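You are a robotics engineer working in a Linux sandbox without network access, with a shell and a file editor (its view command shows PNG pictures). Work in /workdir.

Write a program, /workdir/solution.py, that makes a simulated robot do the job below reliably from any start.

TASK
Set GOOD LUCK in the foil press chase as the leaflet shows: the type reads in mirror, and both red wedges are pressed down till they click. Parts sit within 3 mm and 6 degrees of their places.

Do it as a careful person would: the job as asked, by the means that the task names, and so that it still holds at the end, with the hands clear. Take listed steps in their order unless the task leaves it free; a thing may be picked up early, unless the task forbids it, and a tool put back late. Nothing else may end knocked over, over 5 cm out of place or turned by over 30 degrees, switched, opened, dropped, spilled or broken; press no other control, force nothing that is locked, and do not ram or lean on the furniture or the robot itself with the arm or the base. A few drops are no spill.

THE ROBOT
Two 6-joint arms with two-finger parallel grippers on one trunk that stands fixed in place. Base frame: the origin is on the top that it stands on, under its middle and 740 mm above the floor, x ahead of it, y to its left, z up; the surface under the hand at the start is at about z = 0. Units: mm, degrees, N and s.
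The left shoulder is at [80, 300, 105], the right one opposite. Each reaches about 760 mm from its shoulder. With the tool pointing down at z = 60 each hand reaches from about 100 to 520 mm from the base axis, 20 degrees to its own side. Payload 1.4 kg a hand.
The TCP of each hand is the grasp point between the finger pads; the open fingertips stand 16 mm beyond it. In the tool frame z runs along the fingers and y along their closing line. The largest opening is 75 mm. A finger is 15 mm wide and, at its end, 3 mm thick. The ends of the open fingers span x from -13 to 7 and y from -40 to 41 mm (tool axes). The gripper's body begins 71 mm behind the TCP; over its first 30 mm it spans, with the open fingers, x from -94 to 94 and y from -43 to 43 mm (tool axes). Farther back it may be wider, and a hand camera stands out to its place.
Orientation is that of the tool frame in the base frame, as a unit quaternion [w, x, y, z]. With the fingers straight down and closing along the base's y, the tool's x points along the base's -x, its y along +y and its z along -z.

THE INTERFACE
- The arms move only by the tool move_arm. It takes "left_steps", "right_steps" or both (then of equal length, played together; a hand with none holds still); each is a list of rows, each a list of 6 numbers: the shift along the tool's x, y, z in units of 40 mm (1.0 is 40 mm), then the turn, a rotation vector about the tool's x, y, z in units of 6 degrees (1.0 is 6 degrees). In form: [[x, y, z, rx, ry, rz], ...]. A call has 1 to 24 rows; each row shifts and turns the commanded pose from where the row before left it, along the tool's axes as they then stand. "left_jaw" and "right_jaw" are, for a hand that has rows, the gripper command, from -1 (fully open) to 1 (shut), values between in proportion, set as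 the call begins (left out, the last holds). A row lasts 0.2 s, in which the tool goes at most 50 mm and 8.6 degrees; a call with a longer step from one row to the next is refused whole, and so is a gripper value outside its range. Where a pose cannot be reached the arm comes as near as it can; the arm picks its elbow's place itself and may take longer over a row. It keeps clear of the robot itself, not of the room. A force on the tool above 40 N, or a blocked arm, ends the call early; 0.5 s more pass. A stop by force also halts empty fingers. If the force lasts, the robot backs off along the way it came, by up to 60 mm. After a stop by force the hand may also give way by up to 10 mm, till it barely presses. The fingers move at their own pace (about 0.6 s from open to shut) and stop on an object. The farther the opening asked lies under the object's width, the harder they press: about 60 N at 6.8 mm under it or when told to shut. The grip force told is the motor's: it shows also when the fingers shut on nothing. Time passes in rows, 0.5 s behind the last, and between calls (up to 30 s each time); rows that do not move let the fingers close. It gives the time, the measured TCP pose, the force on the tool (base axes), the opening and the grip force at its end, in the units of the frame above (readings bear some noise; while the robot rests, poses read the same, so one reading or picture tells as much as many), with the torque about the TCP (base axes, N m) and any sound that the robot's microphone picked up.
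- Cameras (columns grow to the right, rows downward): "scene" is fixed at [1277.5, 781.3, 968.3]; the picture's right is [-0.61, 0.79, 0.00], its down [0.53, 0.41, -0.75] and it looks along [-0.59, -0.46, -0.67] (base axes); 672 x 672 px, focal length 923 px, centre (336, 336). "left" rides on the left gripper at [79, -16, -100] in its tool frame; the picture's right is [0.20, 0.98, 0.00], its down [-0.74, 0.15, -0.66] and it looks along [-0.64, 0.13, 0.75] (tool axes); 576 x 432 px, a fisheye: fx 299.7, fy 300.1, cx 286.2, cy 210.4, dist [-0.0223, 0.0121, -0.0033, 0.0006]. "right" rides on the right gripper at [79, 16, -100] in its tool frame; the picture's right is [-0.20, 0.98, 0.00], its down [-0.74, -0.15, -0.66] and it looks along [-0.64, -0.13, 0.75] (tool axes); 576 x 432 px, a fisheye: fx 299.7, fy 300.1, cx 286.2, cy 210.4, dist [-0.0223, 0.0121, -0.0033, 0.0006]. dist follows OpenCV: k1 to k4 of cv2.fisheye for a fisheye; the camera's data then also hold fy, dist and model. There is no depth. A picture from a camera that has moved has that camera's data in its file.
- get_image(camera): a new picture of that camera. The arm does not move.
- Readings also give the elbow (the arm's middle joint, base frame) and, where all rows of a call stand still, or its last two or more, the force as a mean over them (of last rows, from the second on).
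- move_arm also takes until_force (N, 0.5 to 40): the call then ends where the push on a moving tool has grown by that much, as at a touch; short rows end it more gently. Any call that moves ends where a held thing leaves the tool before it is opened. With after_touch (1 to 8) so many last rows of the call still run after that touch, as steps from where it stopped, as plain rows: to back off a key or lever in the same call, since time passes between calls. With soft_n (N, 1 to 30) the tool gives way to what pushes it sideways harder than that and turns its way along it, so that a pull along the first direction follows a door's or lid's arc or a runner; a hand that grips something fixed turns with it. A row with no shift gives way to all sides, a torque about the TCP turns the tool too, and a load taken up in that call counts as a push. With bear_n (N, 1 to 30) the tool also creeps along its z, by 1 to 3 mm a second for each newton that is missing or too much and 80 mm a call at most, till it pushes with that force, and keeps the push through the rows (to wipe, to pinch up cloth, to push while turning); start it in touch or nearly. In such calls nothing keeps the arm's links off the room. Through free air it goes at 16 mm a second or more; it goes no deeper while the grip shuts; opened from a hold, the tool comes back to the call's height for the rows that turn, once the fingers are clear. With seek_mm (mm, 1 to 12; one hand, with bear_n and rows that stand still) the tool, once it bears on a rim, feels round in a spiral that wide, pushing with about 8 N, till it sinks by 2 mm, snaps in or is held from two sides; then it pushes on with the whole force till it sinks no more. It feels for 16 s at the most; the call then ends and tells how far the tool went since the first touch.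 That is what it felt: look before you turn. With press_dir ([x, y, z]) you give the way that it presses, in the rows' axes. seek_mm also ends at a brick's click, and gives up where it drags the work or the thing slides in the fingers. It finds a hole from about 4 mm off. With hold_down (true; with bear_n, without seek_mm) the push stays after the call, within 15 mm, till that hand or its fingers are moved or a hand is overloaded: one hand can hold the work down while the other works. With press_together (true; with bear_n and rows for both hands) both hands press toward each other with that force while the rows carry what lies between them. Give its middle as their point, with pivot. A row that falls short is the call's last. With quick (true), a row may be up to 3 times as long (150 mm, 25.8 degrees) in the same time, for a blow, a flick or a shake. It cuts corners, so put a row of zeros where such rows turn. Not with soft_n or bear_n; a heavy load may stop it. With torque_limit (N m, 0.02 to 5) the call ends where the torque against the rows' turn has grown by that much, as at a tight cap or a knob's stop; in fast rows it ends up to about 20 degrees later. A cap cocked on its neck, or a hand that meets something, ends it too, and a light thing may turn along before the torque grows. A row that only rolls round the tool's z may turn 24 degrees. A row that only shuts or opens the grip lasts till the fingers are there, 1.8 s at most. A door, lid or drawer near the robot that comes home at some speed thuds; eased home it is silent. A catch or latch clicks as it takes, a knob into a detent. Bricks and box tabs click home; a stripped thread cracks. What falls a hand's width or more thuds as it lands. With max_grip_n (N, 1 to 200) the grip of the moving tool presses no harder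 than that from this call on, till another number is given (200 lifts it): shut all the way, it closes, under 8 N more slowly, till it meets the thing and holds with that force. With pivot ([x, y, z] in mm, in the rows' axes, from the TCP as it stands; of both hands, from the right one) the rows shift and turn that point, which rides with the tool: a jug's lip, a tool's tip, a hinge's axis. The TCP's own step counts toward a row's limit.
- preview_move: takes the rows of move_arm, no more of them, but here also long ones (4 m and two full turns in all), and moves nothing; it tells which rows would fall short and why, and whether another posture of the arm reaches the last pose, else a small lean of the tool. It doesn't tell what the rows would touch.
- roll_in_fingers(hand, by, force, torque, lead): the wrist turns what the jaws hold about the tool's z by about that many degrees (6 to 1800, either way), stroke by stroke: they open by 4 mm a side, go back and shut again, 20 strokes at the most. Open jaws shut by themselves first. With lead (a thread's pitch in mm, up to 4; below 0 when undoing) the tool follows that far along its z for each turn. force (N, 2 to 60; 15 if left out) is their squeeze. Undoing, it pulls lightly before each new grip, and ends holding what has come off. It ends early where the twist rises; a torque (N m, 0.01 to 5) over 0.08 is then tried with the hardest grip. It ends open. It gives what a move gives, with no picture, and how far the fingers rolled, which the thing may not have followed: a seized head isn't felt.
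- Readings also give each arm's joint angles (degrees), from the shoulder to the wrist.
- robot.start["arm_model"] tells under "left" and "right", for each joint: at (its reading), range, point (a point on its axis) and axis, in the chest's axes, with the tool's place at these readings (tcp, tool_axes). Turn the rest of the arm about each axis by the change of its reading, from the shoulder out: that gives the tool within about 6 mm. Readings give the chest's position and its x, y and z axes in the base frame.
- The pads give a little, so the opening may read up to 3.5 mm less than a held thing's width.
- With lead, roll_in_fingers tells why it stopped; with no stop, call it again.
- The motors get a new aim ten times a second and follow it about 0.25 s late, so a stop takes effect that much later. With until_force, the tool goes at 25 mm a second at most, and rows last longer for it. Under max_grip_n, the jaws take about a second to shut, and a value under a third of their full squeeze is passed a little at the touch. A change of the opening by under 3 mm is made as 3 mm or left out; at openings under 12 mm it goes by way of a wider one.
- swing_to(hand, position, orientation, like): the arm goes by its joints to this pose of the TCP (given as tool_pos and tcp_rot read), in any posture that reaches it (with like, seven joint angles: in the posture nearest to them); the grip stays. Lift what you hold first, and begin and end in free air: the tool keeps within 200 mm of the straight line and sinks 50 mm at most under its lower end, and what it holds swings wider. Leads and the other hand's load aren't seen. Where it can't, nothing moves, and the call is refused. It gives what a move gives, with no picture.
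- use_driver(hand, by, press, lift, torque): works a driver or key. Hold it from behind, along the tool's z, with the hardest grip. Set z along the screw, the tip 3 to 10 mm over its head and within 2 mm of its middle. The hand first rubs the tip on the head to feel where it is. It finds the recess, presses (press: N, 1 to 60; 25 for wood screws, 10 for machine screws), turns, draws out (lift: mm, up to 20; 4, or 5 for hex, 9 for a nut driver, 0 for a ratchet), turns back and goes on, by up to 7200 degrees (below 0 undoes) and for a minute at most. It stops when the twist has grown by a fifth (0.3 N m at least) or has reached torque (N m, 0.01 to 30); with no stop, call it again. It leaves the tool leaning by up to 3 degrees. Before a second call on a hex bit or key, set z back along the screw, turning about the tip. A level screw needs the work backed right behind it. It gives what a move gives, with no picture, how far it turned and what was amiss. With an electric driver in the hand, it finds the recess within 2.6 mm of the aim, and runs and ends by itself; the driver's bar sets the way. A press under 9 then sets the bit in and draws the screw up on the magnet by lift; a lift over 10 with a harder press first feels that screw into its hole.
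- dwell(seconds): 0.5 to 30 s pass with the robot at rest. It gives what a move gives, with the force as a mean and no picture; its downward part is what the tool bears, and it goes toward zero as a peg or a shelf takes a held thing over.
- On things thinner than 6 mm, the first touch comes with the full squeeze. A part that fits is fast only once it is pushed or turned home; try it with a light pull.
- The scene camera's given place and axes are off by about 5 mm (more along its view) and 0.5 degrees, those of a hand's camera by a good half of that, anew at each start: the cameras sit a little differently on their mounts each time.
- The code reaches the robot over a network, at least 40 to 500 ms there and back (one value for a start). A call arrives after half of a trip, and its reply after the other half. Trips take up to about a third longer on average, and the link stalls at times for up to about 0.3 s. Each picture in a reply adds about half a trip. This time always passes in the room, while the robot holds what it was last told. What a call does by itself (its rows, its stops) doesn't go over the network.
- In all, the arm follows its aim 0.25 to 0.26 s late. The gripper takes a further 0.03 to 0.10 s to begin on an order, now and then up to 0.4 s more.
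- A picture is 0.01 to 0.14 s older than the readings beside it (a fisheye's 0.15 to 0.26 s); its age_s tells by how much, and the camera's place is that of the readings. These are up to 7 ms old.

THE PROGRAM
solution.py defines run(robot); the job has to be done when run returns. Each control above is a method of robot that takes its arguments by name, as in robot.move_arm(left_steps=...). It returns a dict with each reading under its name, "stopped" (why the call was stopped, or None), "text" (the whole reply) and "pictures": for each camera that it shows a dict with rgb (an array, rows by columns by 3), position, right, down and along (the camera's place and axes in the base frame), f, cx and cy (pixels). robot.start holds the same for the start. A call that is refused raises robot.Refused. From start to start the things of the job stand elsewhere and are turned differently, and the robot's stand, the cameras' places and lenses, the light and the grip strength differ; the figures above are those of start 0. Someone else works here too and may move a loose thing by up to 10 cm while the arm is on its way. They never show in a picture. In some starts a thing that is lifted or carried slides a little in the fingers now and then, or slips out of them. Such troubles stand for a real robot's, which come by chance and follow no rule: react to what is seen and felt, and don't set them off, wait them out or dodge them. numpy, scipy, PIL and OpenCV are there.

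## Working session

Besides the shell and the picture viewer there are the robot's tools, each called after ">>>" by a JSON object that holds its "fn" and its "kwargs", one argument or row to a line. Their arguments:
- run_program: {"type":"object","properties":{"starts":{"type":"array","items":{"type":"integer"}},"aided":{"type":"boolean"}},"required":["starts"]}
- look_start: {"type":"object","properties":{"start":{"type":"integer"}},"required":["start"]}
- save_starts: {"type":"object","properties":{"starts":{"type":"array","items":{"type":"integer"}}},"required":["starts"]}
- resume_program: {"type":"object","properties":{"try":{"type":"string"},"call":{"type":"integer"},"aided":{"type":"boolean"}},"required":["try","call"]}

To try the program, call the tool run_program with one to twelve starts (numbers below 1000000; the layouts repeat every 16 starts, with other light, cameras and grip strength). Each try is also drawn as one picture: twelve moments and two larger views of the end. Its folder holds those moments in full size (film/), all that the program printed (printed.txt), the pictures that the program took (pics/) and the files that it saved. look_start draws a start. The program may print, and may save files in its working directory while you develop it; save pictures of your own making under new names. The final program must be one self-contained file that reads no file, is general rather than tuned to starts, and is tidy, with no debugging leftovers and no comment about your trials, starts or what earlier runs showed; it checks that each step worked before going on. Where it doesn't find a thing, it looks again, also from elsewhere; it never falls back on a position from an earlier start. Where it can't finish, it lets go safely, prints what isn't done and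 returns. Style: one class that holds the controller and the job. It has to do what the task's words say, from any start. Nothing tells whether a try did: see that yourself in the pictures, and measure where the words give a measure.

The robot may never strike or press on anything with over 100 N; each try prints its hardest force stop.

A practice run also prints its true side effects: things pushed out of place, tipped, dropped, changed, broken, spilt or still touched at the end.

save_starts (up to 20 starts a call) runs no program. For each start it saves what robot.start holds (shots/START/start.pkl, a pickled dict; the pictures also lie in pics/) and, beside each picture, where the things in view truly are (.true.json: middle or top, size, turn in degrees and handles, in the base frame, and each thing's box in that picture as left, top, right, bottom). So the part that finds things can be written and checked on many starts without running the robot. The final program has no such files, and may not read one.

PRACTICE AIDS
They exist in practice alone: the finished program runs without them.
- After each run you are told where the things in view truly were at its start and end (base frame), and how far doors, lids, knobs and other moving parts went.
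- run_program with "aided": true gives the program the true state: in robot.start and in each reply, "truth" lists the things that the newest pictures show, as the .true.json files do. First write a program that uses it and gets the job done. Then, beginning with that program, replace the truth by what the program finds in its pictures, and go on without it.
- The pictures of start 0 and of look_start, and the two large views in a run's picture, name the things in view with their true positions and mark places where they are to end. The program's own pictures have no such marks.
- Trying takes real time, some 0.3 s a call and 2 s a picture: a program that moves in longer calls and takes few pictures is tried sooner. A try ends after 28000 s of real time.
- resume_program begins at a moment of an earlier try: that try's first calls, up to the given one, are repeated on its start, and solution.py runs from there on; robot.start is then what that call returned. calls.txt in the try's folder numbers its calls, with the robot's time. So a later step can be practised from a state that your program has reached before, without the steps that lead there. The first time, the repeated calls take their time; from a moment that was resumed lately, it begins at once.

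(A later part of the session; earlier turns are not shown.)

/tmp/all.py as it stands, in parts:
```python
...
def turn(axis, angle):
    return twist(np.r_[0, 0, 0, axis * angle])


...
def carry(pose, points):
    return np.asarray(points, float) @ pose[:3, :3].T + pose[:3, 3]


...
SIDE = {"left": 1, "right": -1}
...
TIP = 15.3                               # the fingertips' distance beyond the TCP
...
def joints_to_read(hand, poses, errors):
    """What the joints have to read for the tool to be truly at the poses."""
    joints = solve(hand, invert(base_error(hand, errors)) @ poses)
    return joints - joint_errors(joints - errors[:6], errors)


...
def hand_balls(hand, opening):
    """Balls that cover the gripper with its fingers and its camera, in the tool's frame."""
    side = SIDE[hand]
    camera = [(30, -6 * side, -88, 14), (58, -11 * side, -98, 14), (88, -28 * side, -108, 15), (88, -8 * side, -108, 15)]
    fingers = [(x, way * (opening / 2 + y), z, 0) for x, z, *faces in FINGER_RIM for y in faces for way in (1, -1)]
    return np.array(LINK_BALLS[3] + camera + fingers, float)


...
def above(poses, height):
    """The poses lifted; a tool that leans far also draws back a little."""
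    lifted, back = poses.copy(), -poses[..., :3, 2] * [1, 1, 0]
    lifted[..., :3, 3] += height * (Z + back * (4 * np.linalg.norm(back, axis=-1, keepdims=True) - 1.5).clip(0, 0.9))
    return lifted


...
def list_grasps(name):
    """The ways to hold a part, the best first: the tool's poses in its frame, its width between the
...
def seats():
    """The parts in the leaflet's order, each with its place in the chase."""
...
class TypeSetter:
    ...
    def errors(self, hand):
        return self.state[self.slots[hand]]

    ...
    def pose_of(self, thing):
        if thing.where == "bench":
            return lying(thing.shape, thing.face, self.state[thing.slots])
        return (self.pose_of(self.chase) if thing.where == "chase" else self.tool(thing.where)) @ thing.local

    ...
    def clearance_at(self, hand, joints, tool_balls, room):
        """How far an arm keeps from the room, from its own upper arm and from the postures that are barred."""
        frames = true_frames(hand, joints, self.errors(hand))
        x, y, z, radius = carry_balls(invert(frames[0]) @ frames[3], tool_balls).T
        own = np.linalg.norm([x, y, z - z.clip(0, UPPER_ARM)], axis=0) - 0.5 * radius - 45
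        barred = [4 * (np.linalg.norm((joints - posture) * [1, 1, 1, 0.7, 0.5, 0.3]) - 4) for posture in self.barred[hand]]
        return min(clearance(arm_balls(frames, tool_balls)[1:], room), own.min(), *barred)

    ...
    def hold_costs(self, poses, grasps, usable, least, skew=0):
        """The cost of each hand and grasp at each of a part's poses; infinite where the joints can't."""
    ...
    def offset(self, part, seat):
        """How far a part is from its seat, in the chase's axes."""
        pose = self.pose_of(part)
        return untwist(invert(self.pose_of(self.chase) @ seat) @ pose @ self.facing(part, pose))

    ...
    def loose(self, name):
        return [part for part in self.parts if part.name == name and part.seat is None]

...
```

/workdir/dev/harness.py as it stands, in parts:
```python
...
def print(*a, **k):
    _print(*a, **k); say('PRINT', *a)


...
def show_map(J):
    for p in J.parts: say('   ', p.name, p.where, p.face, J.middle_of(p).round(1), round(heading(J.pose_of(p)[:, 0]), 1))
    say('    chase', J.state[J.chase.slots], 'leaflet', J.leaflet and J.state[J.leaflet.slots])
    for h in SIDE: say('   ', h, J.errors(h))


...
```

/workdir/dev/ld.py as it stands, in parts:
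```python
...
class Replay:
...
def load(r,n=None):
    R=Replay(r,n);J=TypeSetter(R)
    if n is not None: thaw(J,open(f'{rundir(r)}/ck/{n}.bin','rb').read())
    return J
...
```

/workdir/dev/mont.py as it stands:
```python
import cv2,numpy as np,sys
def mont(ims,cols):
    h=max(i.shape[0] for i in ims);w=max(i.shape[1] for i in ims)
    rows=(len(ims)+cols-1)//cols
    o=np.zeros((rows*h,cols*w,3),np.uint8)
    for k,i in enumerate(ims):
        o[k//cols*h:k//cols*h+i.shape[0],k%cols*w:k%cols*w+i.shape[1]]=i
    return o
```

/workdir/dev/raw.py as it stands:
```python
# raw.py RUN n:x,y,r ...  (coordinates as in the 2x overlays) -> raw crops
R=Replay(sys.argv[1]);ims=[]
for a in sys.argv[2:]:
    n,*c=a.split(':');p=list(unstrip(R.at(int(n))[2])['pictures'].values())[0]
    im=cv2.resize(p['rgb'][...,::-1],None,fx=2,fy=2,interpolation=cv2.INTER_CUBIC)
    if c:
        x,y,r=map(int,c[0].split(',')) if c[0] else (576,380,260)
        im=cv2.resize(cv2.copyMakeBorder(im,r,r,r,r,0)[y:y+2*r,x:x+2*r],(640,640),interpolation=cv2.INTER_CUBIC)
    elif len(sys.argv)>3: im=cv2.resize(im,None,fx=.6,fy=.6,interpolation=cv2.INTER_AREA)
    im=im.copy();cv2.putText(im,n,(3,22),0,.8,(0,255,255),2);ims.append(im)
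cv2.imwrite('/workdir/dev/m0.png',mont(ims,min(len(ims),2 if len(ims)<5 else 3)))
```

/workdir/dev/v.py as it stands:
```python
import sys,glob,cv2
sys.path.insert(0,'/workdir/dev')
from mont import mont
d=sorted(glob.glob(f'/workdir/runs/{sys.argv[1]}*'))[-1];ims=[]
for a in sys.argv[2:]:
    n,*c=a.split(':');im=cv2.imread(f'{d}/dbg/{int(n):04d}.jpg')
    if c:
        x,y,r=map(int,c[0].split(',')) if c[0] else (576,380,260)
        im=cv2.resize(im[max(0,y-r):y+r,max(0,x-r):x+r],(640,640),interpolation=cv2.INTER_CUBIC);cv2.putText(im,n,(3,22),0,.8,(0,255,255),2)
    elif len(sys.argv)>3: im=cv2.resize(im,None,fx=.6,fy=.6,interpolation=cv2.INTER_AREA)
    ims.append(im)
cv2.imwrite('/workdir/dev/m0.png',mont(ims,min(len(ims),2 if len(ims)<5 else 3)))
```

```bash
cd /workdir && grep -B22 'insert False' runs/019_start37/trace.txt | grep -E 'stage|insert|> grip' | cut -c1-120 | head -40; grep -E '> (grip|set_part)' runs/019_start37/trace.txt | cut -c1-110 | head -40
```

```text
[274] 433s > grip <U> <right lean -0 seats True n 1 skew 0 goal [264.  33.]>
[283] 446s > insert <U> [ 15.5 -22.    6. ]h0 [263.6  33.4   6. ]h-90
    [287] stage U at [-5.   6.8 10.8  6.4 -0.2  0.3] F [-1.6  1.2 -0.2] open 24.7
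    [289] stage U at [-3.9  6.7  9.4  6.2 -0.4  0.1] F [-0.7  1.2 -0.9] open 24.7
    [290] stage U at [-3.9  6.9  8.9  6.4 -0.3  0.2] F [-2.7  0.9  3. ] open 24.7
    [291] stage U at [-4.5  3.   8.2  7.8 -0.1  0.3] F [-1.   1.6  1.5] open 24.7
    [292] stage U at [-4.8  1.   1.9 -0.3  0.1 -0.1] F [ 1.6 -1.7 -0.5] open 24.7
    [293] stage U at [-5.1  1.5  0.9 -0.4  0.2 -0.1] F [-1.1 -0.2 -0.9] open 24.7
    [294] stage U at [ 0.7  1.6  0.7 -0.3  1.6  0.2] F [-7.3  1.9  1.4] open 24.7
    [295] stage U at [ 0.1  1.6 -0.  -0.5  1.1  0.2] F [ 1.1 -1.7  0.2] open 24.7
[299] < insert False cpu 1.8
    [322] stage U at [-5.2  7.8 11.4  6.3 -0.5  0. ] F [-3.5  2.1  3.4] open 24.7
    [323] stage U at [-7.6  1.9 10.9  7.3  0.4  0.3] F [-4.5  2.1  2.7] open 24.7
    [324] stage U at [-6.6  2.6 11.7  0.3  0.3 -0.3] F [ 0.7 -0.1  2.7] open 24.7
    [325] stage U at [-6.6  2.7 11.5  0.3  0.2 -0.3] F [ 0.4 -0.3  4.6] open 24.7
    [328] stage U at [-7.3  9.1 12.9  6.2 -0.2  0.3] F [-0.7  1.2 -0.3] open 24.7
    [330] stage U at [-6.7  8.9 14.1  6.1  0.1  0.2] F [ 1.4 -0.3 -1.2] open 24.7
    [331] stage U at [-7.3  9.4 10.2  6.5  0.1  0.2] F [-0.5  0.   1. ] open 24.7
    [332] stage U at [-8.3  2.1  9.3  7.3  0.1  0.2] F [-1.   1.1  1.8] open 24.7
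    [333] stage U at [-7.4  1.9  2.8 -0.3 -0.4 -0.3] F [ 2.6 -0.6 -1.4] open 24.7
    [334] stage U at [-7.4  1.9  1.1 -0.4 -0.4 -0.2] F [ 0.3 -1.4 -0.3] open 24.7
    [335] stage U at [ 1.6  2.2  0.9 -0.6  1.2 -0.1] F [-2.7  0.   0.6] open 24.7
    [336] stage U at [ 1.1  2.   0.5 -0.9  0.6 -0.1] F [ 3.  -0.2  0.7] open 24.7
[340] < insert False cpu 4.1
[340] 530s > grip <U> <right lean 5 seats True n 1 skew 0 goal [264.  33.]>
[348] 542s > insert <U> [ 15.5 -22.    6. ]h0 [263.6  33.4   6. ]h-90
    [351] stage U at [-5.8  8.5 16.   6.2  0.1  0.2] F [-0.6  0.8 -0.8] open 24.7
    [353] stage U at [-5.   8.4 12.4  6.1 -0.6  0.1] F [-1.4  1.  -1.7] open 24.7
    [354] stage U at [-5.1  8.6 10.4  6.2 -0.4 -0.1] F [-5.1  1.8  2.1] open 24.7
    [355] stage U at [-6.8  3.7  9.8  7.2  0.1  0. ] F [-1.6  0.8  1.5] open 24.7
    [356] stage U at [-5.9  1.9  2.2 -0.9 -0.2 -0.1] F [ 1.7 -1.  -0.3] open 24.7
    [357] stage U at [-5.9  2.4  1.8 -0.9 -0.2 -0.1] F [-0.5 -0.8 -0.5] open 24.7
    [358] stage U at [ 2.1  2.4  1.3 -1.1  0.8  0.1] F [-2.9 -0.8  0.6] open 24.7
    [359] stage U at [ 1.4  1.9  0.7 -1.5  0.3  0.1] F [ 1.6 -2.2  0.1] open 24.7
[363] < insert False cpu 1.7
[410] 626s > grip <U> <right lean -0 seats True n 1 skew 0 goal [263.  33.]>
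[418] 638s > insert <U> [ 15.5 -22.    6. ]h0 [262.9  32.8   6. ]h-90
    [422] stage U at [-6.5  7.8 12.7  5.7 -0.2  0.2] F [-1.2  0.9 -0.6] open 24.7
    [424] stage U at [-5.5  8.1 12.7  5.7 -0.5  0.2] F [ 0.   0.  -1.3] open 24.7
    [425] stage U at [-7.   7.7  8.9  6.1 -0.1  0.3] F [-3.6  1.6  1.7] open 24.7
[20] 35s > set_part bar [0. 0. 6.]h0
[20] 35s > grip <bar> <left lean 5 seats True n 1 skew 0 goal [286.  49.]>
[44] 76s > set_part spacer [52.3 22.   6. ]h0
[44] 76s > grip <spacer> <right lean -0 seats True n 1 skew 0 goal [308.  -3.]>
[67] 115s > set_part spacer [ 52.3 -22.    6. ]h0
[68] 115s > grip <spacer> <right lean 15 seats False n 2 skew 0 goal [180.  50.]>
[85] 139s > grip <spacer> <right lean -0 seats True n 1 skew 0 goal [264.  -3.]>
[110] 179s > set_part G [35.4 22.   6. ]h0
[112] 187s > grip <G> <left lean -0 seats False n 2 skew 0 goal [180.  75.]>
[131] 215s > grip <G> <right lean 5 seats True n 1 skew 0 goal [308.  13.]>
[156] 250s > set_part O [13.3 22.   6. ]h0
[156] 250s > grip <O> <right lean 15 seats True n 1 skew 0 goal [308.  36.]>
[179] 290s > set_part O [-9.3 22.   6. ]h0
[179] 290s > grip <O> <left lean 10 seats True n 1 skew 0 goal [308.  58.]>
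[202] 330s > set_part D [-30.9  22.    6. ]h0
[203] 330s > grip <D> <left lean 10 seats False n 2 skew 0 goal [180.  75.]>
[222] 362s > grip <D> <right lean 10 seats True n 1 skew 0 goal [308.  80.]>
[247] 397s > set_part L [ 36.6 -22.    6. ]h0
[248] 397s > grip <L> <right lean -0 seats True n 1 skew 0 goal [264.  12.]>
[273] 433s > set_part U [ 15.5 -22.    6. ]h0
[274] 433s > grip <U> <right lean -0 seats True n 1 skew 0 goal [264.  33.]>
[299] 470s > grip <U> <right lean 5 seats True n 1 skew 0 goal [264.  33.]>
[340] 530s > grip <U> <right lean 5 seats True n 1 skew 0 goal [264.  33.]>
[363] 563s > grip <U> <right lean 5 seats True n 1 skew 0 goal [264.  33.]>
[410] 626s > grip <U> <right lean -0 seats True n 1 skew 0 goal [263.  33.]>
[434] 660s > grip <U> <right lean 5 seats True n 1 skew 0 goal [263.  33.]>
[466] 707s > grip <U> <right lean 5 seats True n 1 skew 0 goal [263.  33.]>
[471] 716s > grip <U> <right lean 10 seats True n 1 skew 0 goal [263.  33.]>
[517] 778s > grip <U> <right lean 5 seats True n 1 skew 0 goal [263.  33.]>
[559] 839s > set_part C [ -6.5 -22.    6. ]h0
[561] 846s > grip <C> <left lean 20 seats True n 1 skew 0 goal [263.  55.]>
[583] 878s > set_part K [-29.1 -22.    6. ]h0
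[584] 878s > grip <K> <left lean 5 seats True n 1 skew 0 goal [263.  78.]>
[613] 932s > set_part wedge [-51.  22.   6.]h0
[616] 940s > grip <wedge> <right lean -40 seats False n 2 skew 0 goal [180. -25.]>
[633] 965s > grip <wedge> <left lean -90 seats False n 3 skew 0 goal [385.  94.]>
[651] 999s > grip <wedge> <left lean -40 seats False n 2 skew 0 goal [380.  50.]>
[668] 1028s > grip <wedge> <right lean 15 seats True n 1 skew 0 goal [307.  99.]>
[698] 1081s > grip <wedge> <right lean 15 seats True n 1 skew 0 goal [307.  99.]>
[719] 1113s > grip <wedge> <right lean 15 seats True n 1 skew 0 goal [307.  99.]>
```

```bash
cd /workdir && cat > dev/t_a.py <<'EOF'
J=load('019_start38',468)
show_map(J)
name,seat=seats()[-1];p=J.loose('wedge')[0];g=list_grasps('wedge')
for q in J.parts:
    if q.where=='chase': print(q.name,J.offset(q,q.seat).round(1))
for hand in SIDE:
    room=J.room(hand,p,parked=True)
    for yaw,us in zip((0,180),g.seating):
        P=J.pose_of(J.chase)@seat@turn(Z,yaw);c=J.hold_costs(P[None],g,us,4).reshape(2,-1)[list(SIDE).index(hand)]
        out=[]
        for i in np.nonzero(np.isfinite(c))[0]:
            T=P@g.poses[i];b=hand_balls(hand,32)
            out.append(round(min(J.clearance_at(hand,joints_to_read(hand,above(T,h),J.errors(hand)),b,room) for h in (0,12,38)),1))
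        print(hand,yaw,us.sum(),len(out),sorted(out)[::-1][:12])
for i in np.nonzero(g.seating[0])[0]: print(carry(g.poses[i],[0,0,TIP]).round(1),g.poses[i][:3,2].round(2),g.poses[i][:3,0].round(1),g.costs[i].round(2))
EOF
N=90 dev/py dev/t_a.py | sed 's/np.float64//g'
```

```text
    T bench 0 [ 306.3 -422.7   10.9] -94.2
    G chase 0 [ 303.9 -237.6   16.9] -90.4
    L chase 0 [ 260.4 -238.7   16.8] -90.6
    O chase 0 [ 304.5 -215.2   17.2] -90.4
    E bench 0 [248.4 -42.1  10.9] -90.6
    K chase 0 [ 260.9 -171.    17. ] -91.3
    spacer chase 0 [ 303.7 -254.6   15.5] 89.7
    D chase 0 [ 304.8 -170.3   17. ] -90.3
    U chase 0 [ 260.6 -217.5   17. ] -90.3
    C chase 0 [ 260.8 -194.8   17. ] -90.5
    bar chase 0 [ 282.2 -202.4   11. ] 89.4
    O chase 0 [ 304.6 -192.4   17.2] -90.7
    spacer chase 0 [ 260.3 -254.6   15.5] 89.1
    wedge bench 5 [ 376.1 -290.1   10.5] 84.1
    wedge chase 0 [ 304.8 -152.9   18.5] -90.5
    chase [ 282.43 -202.5   -90.36] leaflet [ 516.45 -272.5   -78.6 ]
    left [ 0.12  0.29  0.16  2.23  0.38  1.93  0.01  0.01  0.01  0.01 -0.    0.01  9.48  0.21 -0.03  0.04  0.03 -0.01  0.17  0.1   1.16 -0.49]
    right [-0.06  0.5   0.14 -0.95  0.62  1.14  0.03  0.03 -0.01 -0.03 -0.03 -0.01 -3.43 -2.05  0.78  0.07 -0.91 -0.    0.23  0.42  1.53 -0.58]
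G [-0.5 -0.4  0.  -0.4  0.3 -0. ]
L [-0.2  0.2 -0.1  0.3  0.4 -0.3]
O [-0.7  0.2  0.3  0.2  0.1 -0.1]
K [-2.3  0.2  0.1 -0.2  0.4 -0.9]
spacer [-0.3 -0.3 -0.   0.5  0.   0.1]
D [-1.4  0.2  0.1  0.  -0.2  0. ]
U [-0.3  0.2  0.1 -0.2  0.1  0. ]
C [-1.1  0.2  0.1 -0.5  0.1 -0.1]
bar [-0.1 -0.3  0.  -0.  -0.1 -0.2]
O [-1.1  0.1  0.3  0.2  0.5 -0.3]
spacer [-0.   0.2  0.  -0.5 -0.  -0.6]
wedge [ 1.5  0.1  2.   0.2 -1.7 -0.1]
left 0 188 30 [(2.2), (2.2), (1.8), (1.8), (1.4), (1.4), (1.0), (-0.8), (-0.8), (-1.2), (-
left 180 188 30 [(2.2), (2.2), (1.8), (1.8), (1.4), (1.4), (1.0), (-0.8), (-0.8), (-1.2), 
right 0 188 156 [(3.2), (2.7), (2.6), (2.3), (2.3), (2.2), (2.2), (2.2), (2.2), (2.2), (2.
right 180 188 156 [(3.2), (2.7), (2.6), (2.3), (2.3), (2.2), (2.2), (2.2), (2.2), (2.2), (
[-1.   0.   6.6] [-0.26  0.   -0.97] [ 1.  -0.  -0.3] 0.17
[-0.7  0.   6.6] [-0.17  0.   -0.98] [ 1.  -0.  -0.2] 0.17
[-0.3  0.   6.5] [-0.09  0.   -1.  ] [ 1.  -0.  -0.1] 0.17
[-0.7  0.   2.1] [-0.17  0.   -0.98] [ 1.  -0.  -0.2] 0.17
[-0.3  0.   2. ] [-0.09  0.   -1.  ] [ 1.  -0.  -0.1] 0.17
[ 0.3 -0.   6.5] [ 0.09 -0.   -1.  ] [ 1.  -0.   0.1] 0.25
[ 0.7 -0.   6.6] [ 0.17 -0.   -0.98] [ 1.  -0.   0.2] 0.25
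[ 1.  -0.   6.6] [ 0.26 -0.   -0.97] [ 1.  -0.   0.3] 0.25
[ 1.4 -0.   6.7] [ 0.34 -0.   -0.94] [ 0.9 -0.   0.3] 0.25
[ 1.7 -0.   6.9] [ 0.42 -0.   -0.91] [ 0.9 -0.   0.4] 0.25
[-0.3  0.  11. ] [-0.09  0.   -1.  ] [ 1.  -0.  -0.1] 0.25
[ 0.3 -0.  11. ] [ 0.09 -0.   -1.  ] [ 1.  -0.   0.1] 0.25
[ 0.3 -0.   2. ] [ 0.09 -0.   -1.  ] [ 1.  -0.   0.1] 0.25
[ 0.7 -0.   2.1] [ 0.17 -0.   -0.98] [ 1.  -0.   0.2] 0.25
[ 1.  -0.   2.1] [ 0.26 -0.   -0.97] [ 1.  -0.   0.3] 0.25
[ 1.4 -0.   2.2] [ 0.34 -0.   -0.94] [ 0.9 -0.   0.3] 0.25
[-1.   0.  11.1] [-0.26  0.   -0.97] [ 1.  -0.  -0.3] 0.33
[-0.7  0.  11.1] [-0.17  0.   -0.98] [ 1.  -0.  -0.2] 0.33
[ 0.7 -0.  11.1] [ 0.17 -0.   -0.98] [ 1.  -0.   0.2] 0.33
[ 1.7 -0.   2.4] [ 0.42 -0.   -0.91] [ 0.9 -0.   0.4] 0.33
[-1.4  0.  11.2] [-0.34  0.   -0.94] [ 0.9 -0.  -0.3] 0.42
[ 1.  -0.  11.1] [ 0.26 -0.   -0.97] [ 1.  -0.   0.3] 0.42
[ 1.4 -0.  11.2] [ 0.34 -0.   -0.94] [ 0.9 -0.   0.3] 0.42
[ 1.7 -0.  11.4] [ 0.42 -0.   -0.91] [ 0.9 -0.   0.4] 0.42
[0.  0.  6.5] [ 0.  0. -1.] [ 1. -0.  0.] 0.5
[ 0.  0. 11.] [ 0.  0. -1.] [ 1. -0.  0.] 0.5
[0. 0. 2.] [ 0.  0. -1.] [ 1. -0.  0.] 0.5
[ 0.7 -0.  14.1] [ 0.17 -0.   -0.98] [ 1.  -0.   0.2] 1.0
[ 1.4 -0.  14.2] [ 0.34 -0.   -0.94] [ 0.9 -0.   0.3] 1.0
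[ 1.7 -0.  14.4] [ 0.42 -0.   -0.91] [ 0.9 -0.   0.4] 1.0
[-1.   0.  14.1] [-0.26  0.   -0.97] [ 1.  -0.  -0.3] 1.08
[ 0.3 -0.  14. ] [ 0.09 -0.   -1.  ] [ 1.  -0.   0.1] 1.08
[ 1.  -0.  14.1] [ 0.26 -0.   -0.97] [ 1.  -0.   0.3] 1.08
[-1.4  0.  14.2] [-0.34  0.   -0.94] [ 0.9 -0.  -0.3] 1.17
[-0.7  0.  14.1] [-0.17  0.   -0.98] [ 1.  -0.  -0.2] 1.17
[-0.3  0.  14. ] [-0.09  0.   -1.  ] [ 1.  -0.  -0.1] 1.17
[-1.7  0.  14.4] [-0.42  0.   -0.91] [ 0.9 -0.  -0.4] 1.25
[ 0.  0. 14.] [ 0.  0. -1.] [ 1. -0.  0.] 1.33
[ 4.  -0.   6.6] [ 0.26 -0.   -0.97] [ 1.  -0.   0.3] 1.49
[ 4.4 -0.   6.7] [ 0.34 -0.   -0.94] [ 0.9 -0.   0.3] 1.49
[ 4.  -0.   2.1] [ 0.26 -0.   -0.97] [ 1.  -0.   0.3] 1.49
[ 4.4 -0.   2.2] [ 0.34 -0.   -0.94] [ 0.9 -0.   0.3] 1.49
[3.  0.  6.5] [ 0.  0. -1.] [ 1. -0.  0.] 1.57
[ 3.3 -0.   6.5] [ 0.09 -0.   -1.  ] [ 1.  -0.   0.1] 1.57
[ 3.7 -0.   6.6] [ 0.17 -0.   -0.98] [ 1.  -0.   0.2] 1.57
[ 3.  0. 11.] [ 0.  0. -1.] [ 1. -0.  0.] 1.57
[ 3.3 -0.  11. ] [ 0.09 -0.   -1.  ] [ 1.  -0.   0.1] 1.57
[ 3.7 -0.  11.1] [ 0.17 -0.   -0.98] [ 1.  -0.   0.2] 1.57
[3. 0. 2.] [ 0.  0. -1.] [ 1. -0.  0.] 1.57
[ 3.3 -0.   2. ] [ 0.09 -0.   -1.  ] [ 1.  -0.   0.1] 1.57
[ 3.7 -0.   2.1] [ 0.17 -0.   -0.98] [ 1.  -0.   0.2] 1.57
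[ 2.7  0.  11. ] [-0.09  0.   -1.  ] [ 1.  -0.  -0.1] 1.65
[ 4.  -0.  11.1] [ 0.26 -0.   -0.97] [ 1.  -0.   0.3] 1.65
[ 4.4 -0.  11.2] [ 0.34 -0.   -0.94] [ 0.9 -0.   0.3] 1.65
[-1.3  0.   6.9] [ 0.42  0.   -0.91] [-0.9  0.  -0.4] 1.65
[-1.3  0.   2.4] [ 0.42  0.   -0.91] [-0.9  0.  -0.4] 1.65
```

```bash
cd /workdir && sed -n '/> set_part wedge/,$p' runs/019_start38/trace.txt | grep -E 'NEW|GONE|< plan|> grip' | grep -v 'plan None' | sed -E 's/look (left|right) \[[^]]*\]h-?[0-9]+//; s/[A-Za-z]+\* //g' | cut -c1-150 | head -50
```

```text
[355] < plan <right lean 90 seats False n 3 skew 0 goal [ 380. -190.]> cpu 1.4
[355] < plan <right lean 90 seats False n 3 skew 0 goal [ 380. -190.]> cpu 1.3
[355] 536s > grip <wedge> <right lean 90 seats False n 3 skew 0 goal [ 380. -190.]>
  [359]  - L wedge T NEW [('wedge', 1, 197, -548)] GONE ['wedge'] 0.5s
  [371]  C L NEW [('wedge', 5, 384, -218)] GONE ['wedge'] 1.6s
[371] < plan <right lean 90 seats False n 3 skew 0 goal [ 380. -160.]> cpu 1.5
[371] 563s > grip <wedge> <right lean 90 seats False n 3 skew 0 goal [ 380. -160.]>
[385] < plan <left lean -40 seats False n 2 skew 0 goal [355. -75.]> cpu 1.4
[387] 601s > grip <wedge> <left lean -40 seats False n 2 skew 0 goal [355. -75.]>
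[394] < plan_drag <right nip [ 0.  6. -3.] z [-0.02 -0.01  1.  ] skew -3 stroke [-18. -68.   0.]> cpu 0.1
[394] 612s > grip <wedge> <right nip [ 0.  6. -3.] z [-0.02 -0.01  1.  ] skew -3 stroke [-18. -68.   0.]>
  [398]  - - T wedge NEW [('wedge', 1, 390, -116)]  0.5s
[407] < plan <left lean -40 seats False n 2 skew 0 goal [305. -50.]> cpu 1.7
[407] 652s > grip <wedge> <left lean -40 seats False n 2 skew 0 goal [305. -50.]>
[423] < plan <right lean -0 seats True n 1 skew 0 goal [ 305. -152.]> cpu 1.8
[423] 682s > grip <wedge> <right lean -0 seats True n 1 skew 0 goal [ 305. -152.]>
[468] < plan_drag <right nip [ 6. -0.  0.] z [-0.    0.01  1.  ] skew 2 stroke [ 4. 70.  0.]> cpu 0.1
[468] 747s > grip <wedge> <right nip [ 6. -0.  0.] z [-0.    0.01  1.  ] skew 2 stroke [ 4. 70.  0.]>
[481] < plan_drag <right nip [-0.  8. -4.] z [0.03 0.01 1.  ] skew 1 stroke [-17. -68.   0.]> cpu 0.1
[481] 786s > grip <wedge> <right nip [-0.  8. -4.] z [0.03 0.01 1.  ] skew 1 stroke [-17. -68.   0.]>
[493] < plan_drag <right nip [ 0. -4.  1.] z [-0.02 -0.05  1.  ] skew 2 stroke [ 4. 70.  0.]> cpu 0.1
[493] 824s > grip <wedge> <right nip [ 0. -4.  1.] z [-0.02 -0.05  1.  ] skew 2 stroke [ 4. 70.  0.]>
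[504] < plan_drag <right nip [0. 8. 1.] z [-0.    0.01  1.  ] skew 2 stroke [ -9. -69.   0.]> cpu 0.1
[504] 855s > grip <wedge> <right nip [0. 8. 1.] z [-0.    0.01  1.  ] skew 2 stroke [ -9. -69.   0.]>
[515] < plan_drag <right nip [-0.  9.  4.] z [0.   0.04 1.  ] skew -5 stroke [ 1. 70.  0.]> cpu 0.1
[515] 888s > grip <wedge> <right nip [-0.  9.  4.] z [0.   0.04 1.  ] skew -5 stroke [ 1. 70.  0.]>
[527] < plan_drag <right nip [-1.  9. -2.] z [ 0.04 -0.09  0.99] skew -3 stroke [  3. -70.   0.]> cpu 0.1
[527] 918s > grip <wedge> <right nip [-1.  9. -2.] z [ 0.04 -0.09  0.99] skew -3 stroke [  3. -70.   0.]>
[538] < plan_drag <right nip [  0. -12.  -1.] z [-0.02  0.12  0.99] skew 3 stroke [32. 62.  0.]> cpu 0.1
[538] 950s > grip <wedge> <right nip [  0. -12.  -1.] z [-0.02  0.12  0.99] skew 3 stroke [32. 62.  0.]>
[549] < plan_drag <right nip [ 6. -0.  0.] z [-0.08  0.02  1.  ] skew -1 stroke [  2. -70.   0.]> cpu 0.1
[549] 983s > grip <wedge> <right nip [ 6. -0.  0.] z [-0.08  0.02  1.  ] skew -1 stroke [  2. -70.   0.]>
[561] < plan_drag <right nip [-0. -4. -3.] z [0.  0.1 1. ] skew -4 stroke [-20.  67.   0.]> cpu 0.1
[561] 1021s > grip <wedge> <right nip [-0. -4. -3.] z [0.  0.1 1. ] skew -4 stroke [-20.  67.   0.]>
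[573] < plan_drag <right nip [ 0.  8. -5.] z [-0.01 -0.    1.  ] skew 1 stroke [  7. -70.   0.]> cpu 0.1
[573] 1056s > grip <wedge> <right nip [ 0.  8. -5.] z [-0.01 -0.    1.  ] skew 1 stroke [  7. -70.   0.]>
[584] < plan_drag <right nip [ 0.  1. -0.] z [-0.01  0.05  1.  ] skew -1 stroke [-21.  67.   0.]> cpu 0.1
[584] 1090s > grip <wedge> <right nip [ 0.  1. -0.] z [-0.01  0.05  1.  ] skew -1 stroke [-21.  67.   0.]>
[595] < plan_drag <right nip [ 3. -0.  1.] z [-0.01  0.02  1.  ] skew -0 stroke [ 14. -69.   0.]> cpu 0.1
[595] 1122s > grip <wedge> <right nip [ 3. -0.  1.] z [-0.01  0.02  1.  ] skew -0 stroke [ 14. -69.   0.]>
  [600]  C -   GONE ['wedge'] 0.1s
  [605]  C L E NEW [('wedge', 5, 371, -178)]  1.1s
[605] < plan_drag <right nip [-0. -0.  2.] z [ 0.01 -0.02  1.  ] skew -1 stroke [ 13. -69.   0.]> cpu 0.1
[605] 1156s > grip <wedge> <right nip [-0. -0.  2.] z [ 0.01 -0.02  1.  ] skew -1 stroke [ 13. -69.   0.]>
  [610]  - -   GONE ['wedge'] 0.1s
  [615]  C - NEW [('wedge', 0, 370, -177)]  1.2s
[615] < plan <right lean -0 seats True n 1 skew 0 goal [ 261. -152.]> cpu 1.2
[615] 1189s > grip <wedge> <right lean -0 seats True n 1 skew 0 goal [ 261. -152.]>
  [620]  C -   GONE ['wedge'] 0.2s
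```

```bash
cd /workdir && ls runs/019_start38/dbg | tr '\n' ' ' | sed 's/.jpg//g' | tail -c 420; echo; sed -n '/> set_part wedge/,$p' runs/019_start38/trace.txt | sed -n '1,40p' | grep -E 'look|held|set_down' | sed -E 's/[A-Za-z]+\* //g' | cut -c1-150; dev/py dev/raw.py 019_start38 366:576,380,200 371:576,380,200 398:576,380,200 600:576,380,200 615 620:576,380,200
```

```text
0263 0274 0278 0280 0286 0288 0299 0306 0308 0315 0317 0328 0334 0336 0342 0344 0355 0359 0361 0366 0371 0373 0375 0380 0385 0390 0392 0398 0400 0407 0411 0413 0418 0423 0427 0429 0434 0436 0445 0448 0450 0461 0463 0472 0474 0481 0484 0486 0493 0495 0497 0504 0506 0508 0515 0518 0520 0527 0529 0531 0538 0540 0542 0549 0552 0554 0561 0564 0566 0573 0575 0577 0584 0586 0588 0595 0598 0600 0605 0608 0610 0615 0618 0620 
  [359] look right [ 425.2 -378.2   62.6]h112 - L wedge T NEW [('wedge', 1, 197, -548)] GONE ['wedge'] 0.5s
  [361] look right [ 427.9 -378.5   27. ]h112 - - wedge   0.1s
[364] 553s > set_down <wedge> [ 380.  -189.5    7. ]h-90
    held wedge True [-0.7 -0.1  1.3  0.1  4.4 -0. ] 
  [366] look right [ 382.5 -205.2   63.1]h90 C L wedge^   1.1s
  [371] look right [ 386.  -202.3   71.4]h90 C L NEW [('wedge', 5, 384, -218)] GONE ['wedge'] 1.6s
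  [373] look right [ 198.1 -549.2   61.4]h120 - - wedge   0.3s
  [375] look right [ 198.6 -550.    23.9]h120 - - wedge   0.1s
[378] 580s > set_down <wedge> [ 380.  -160.5    7. ]h90
    held wedge True [-1.   0.1  0.9  0.1  4.4 -0.1] 
  [380] look right [ 382.8 -149.8   62.3]h-91 C - E wedge^ wedge   0.6s
  [385] look right [ 384.9 -153.5   70.9]h-91 C - E wedge wedge   0.6s
  [390] look left [382.  -96.6  49.7]h102 - L wedge   0.7s
  [392] look left [ 383.5 -131.9   17.6]h98 - -    0.1s
  [394] STOPPED stopped in row 7 (left hand): the held thing left the tool; the commanded pose is now the measured one
```

View /workdir/dev/m0.png

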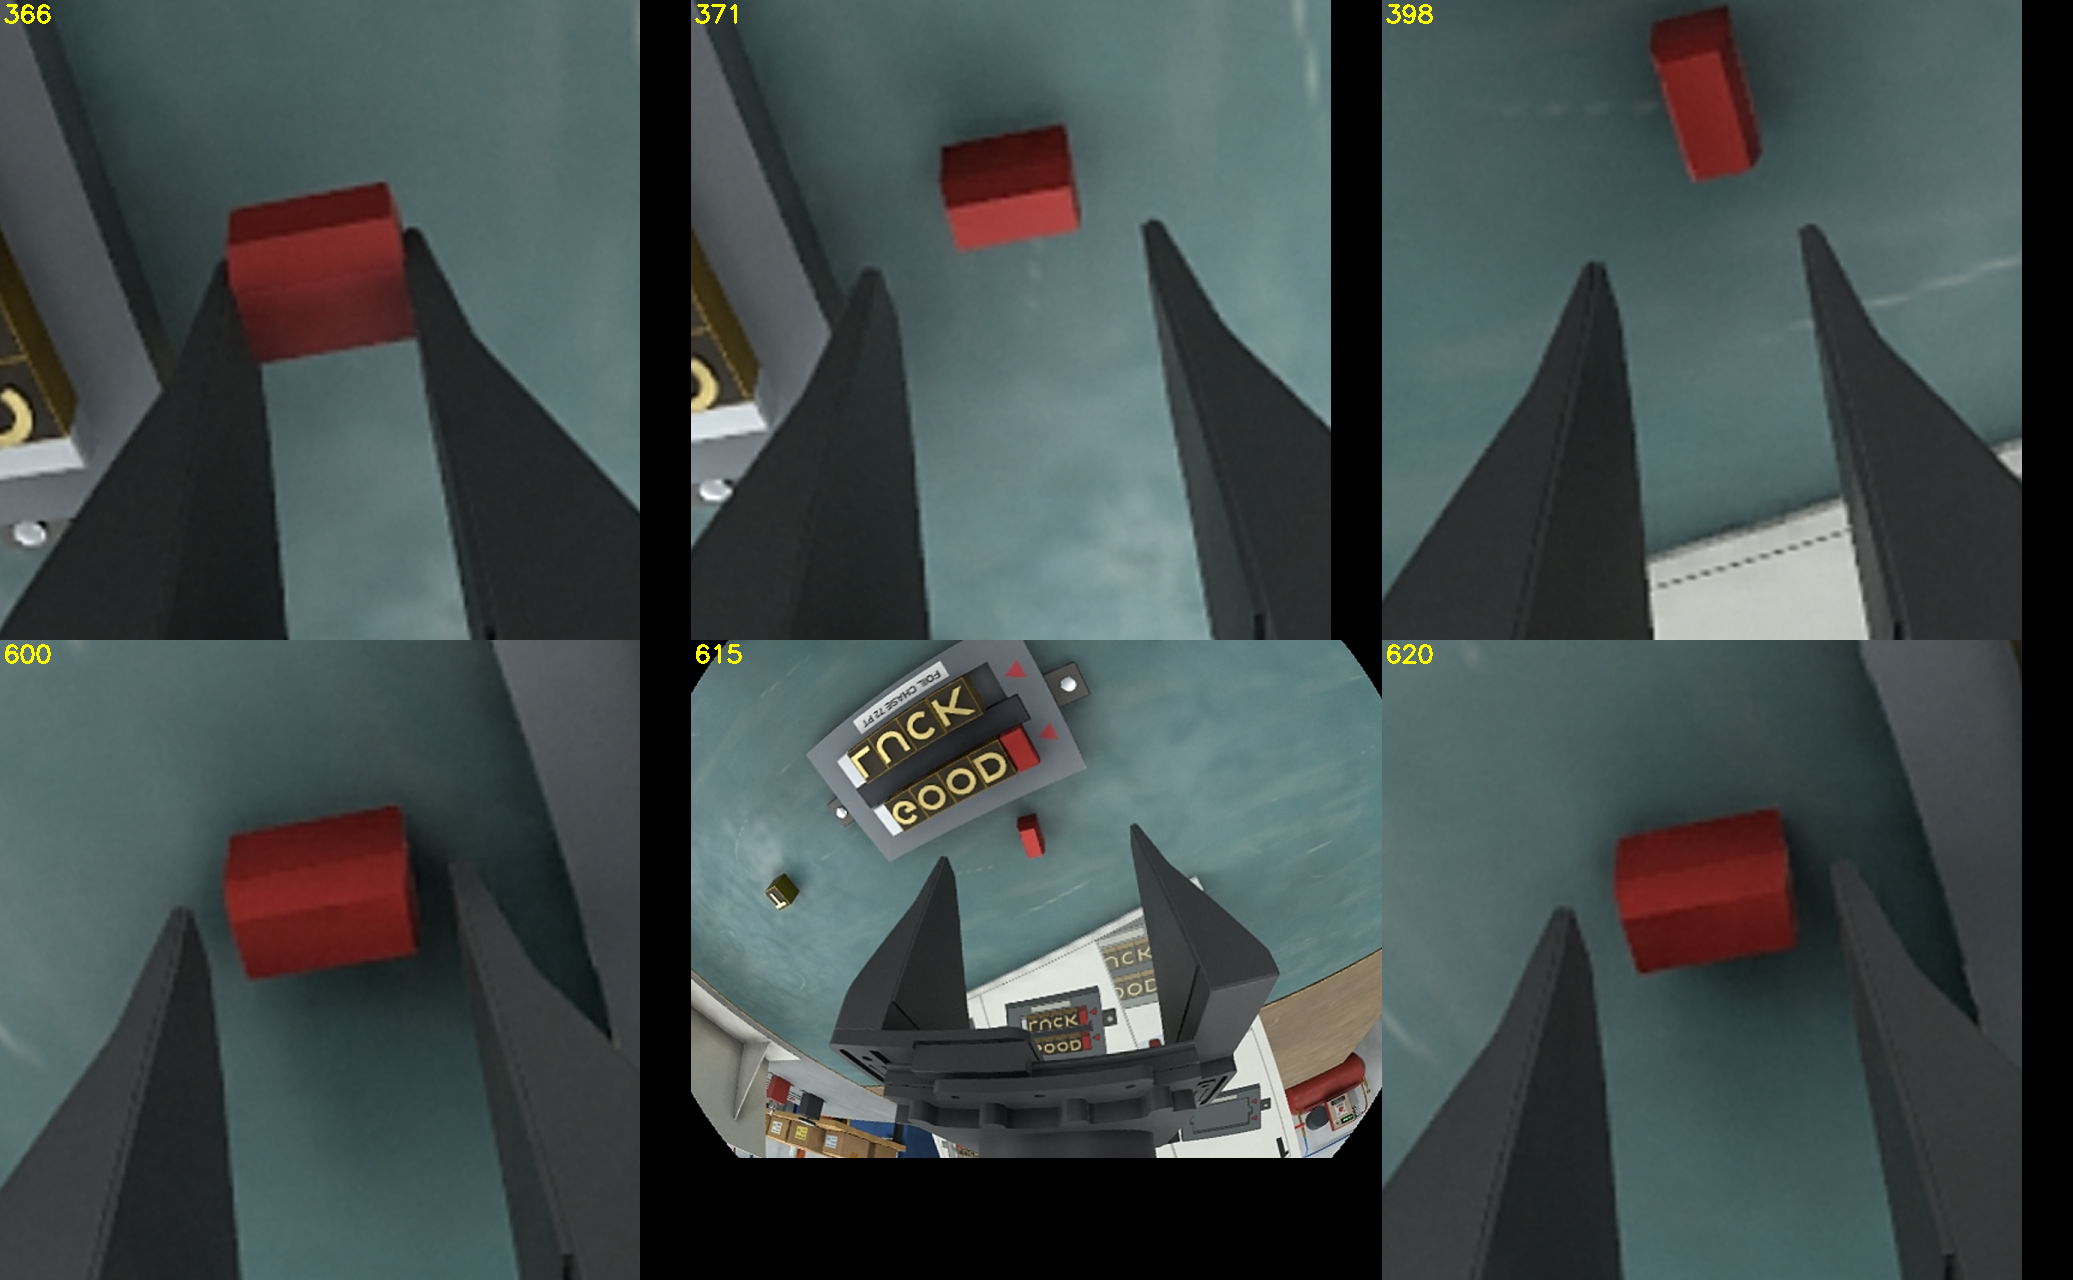

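```bash
cd /workdir && cat > dev/t_c.py <<'EOF'
R=Replay(sys.argv[1])
for n in range(int(sys.argv[2]),int(sys.argv[3])+1):
    nm,k,r=R.at(n)
    if nm=='move_arm':
        h='left' if 'left_steps' in k else 'right'
        print(n,h[0],len(k[h+'_steps']),k.get(h+'_jaw',''),r['clock'],r[h+'_tool_pos'],r[h+'_wrist_force'],r[h+'_opening'],r[h+'_gripper_force'],r['stopped'] or '',r.get('heard',''))
    else: print(n,nm)
EOF
dev/py dev/t_c.py 019_start38 360 372;  dev/py dev/t_c.py 019_start38 390 395; python dev/v.py 019_start38 390 392 385 380
```

```text
360 r 6  549.0 [428.5, -376.0, 26.8] [-0.4, -0.1, 1.1] 38.7 0.1  
361 get_image
362 r 2  550.2 [426.6, -375.0, 21.7] [-0.8, -0.3, -0.2] 38.7 0.1  
363 r 1 1.0 551.2 [426.3, -374.9, 21.0] [-2.0, 0.6, -0.2] 24.4 53.4  
364 r 7  553.2 [427.6, -376.1, 62.3] [0.4, 0.6, -0.3] 24.4 53.2  
365 r 9  555.6 [382.1, -201.8, 63.2] [1.1, 0.0, -0.5] 24.4 54.1  
366 get_image
367 r 7  558.8 [381.8, -198.7, 27.9] [0.0, -0.4, 0.1] 24.4 54.0  
368 r 3  560.0 [383.1, -199.8, 30.3] [-0.2, -0.5, -0.8] 24.4 54.1  
369 r 1 -0.040000000000000036 561.0 [383.3, -199.8, 30.6] [-1.0, -0.2, -1.2] 39.4 0.1  
370 r 7  563.0 [385.5, -200.6, 71.3] [1.1, 0.8, -0.4] 39.4 0.0  
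371 get_image
372 r 17  573.3 [199.7, -547.8, 63.8] [0.2, -0.4, 0.3] 39.4 0.0  
390 get_image
391 l 7  608.7 [381.0, -146.0, 30.1] [-0.7, 0.5, -0.2] 39.0 0.1  
392 get_image
393 l 1 1.0 610.0 [380.9, -146.2, 30.1] [-0.7, 0.6, 1.1] 24.4 54.4  
394 l 7  612.2 [378.3, -122.2, 65.5] [-1.0, -0.8, 0.1] 0.0 41.7 stopped in row 7 (left hand): the held thing left the tool; the commanded pose is now the measured one 
395 l 19  636.8 [279.9, 349.0, 147.8] [1.3, -1.1, 1.1] 0.0 42.0  
```

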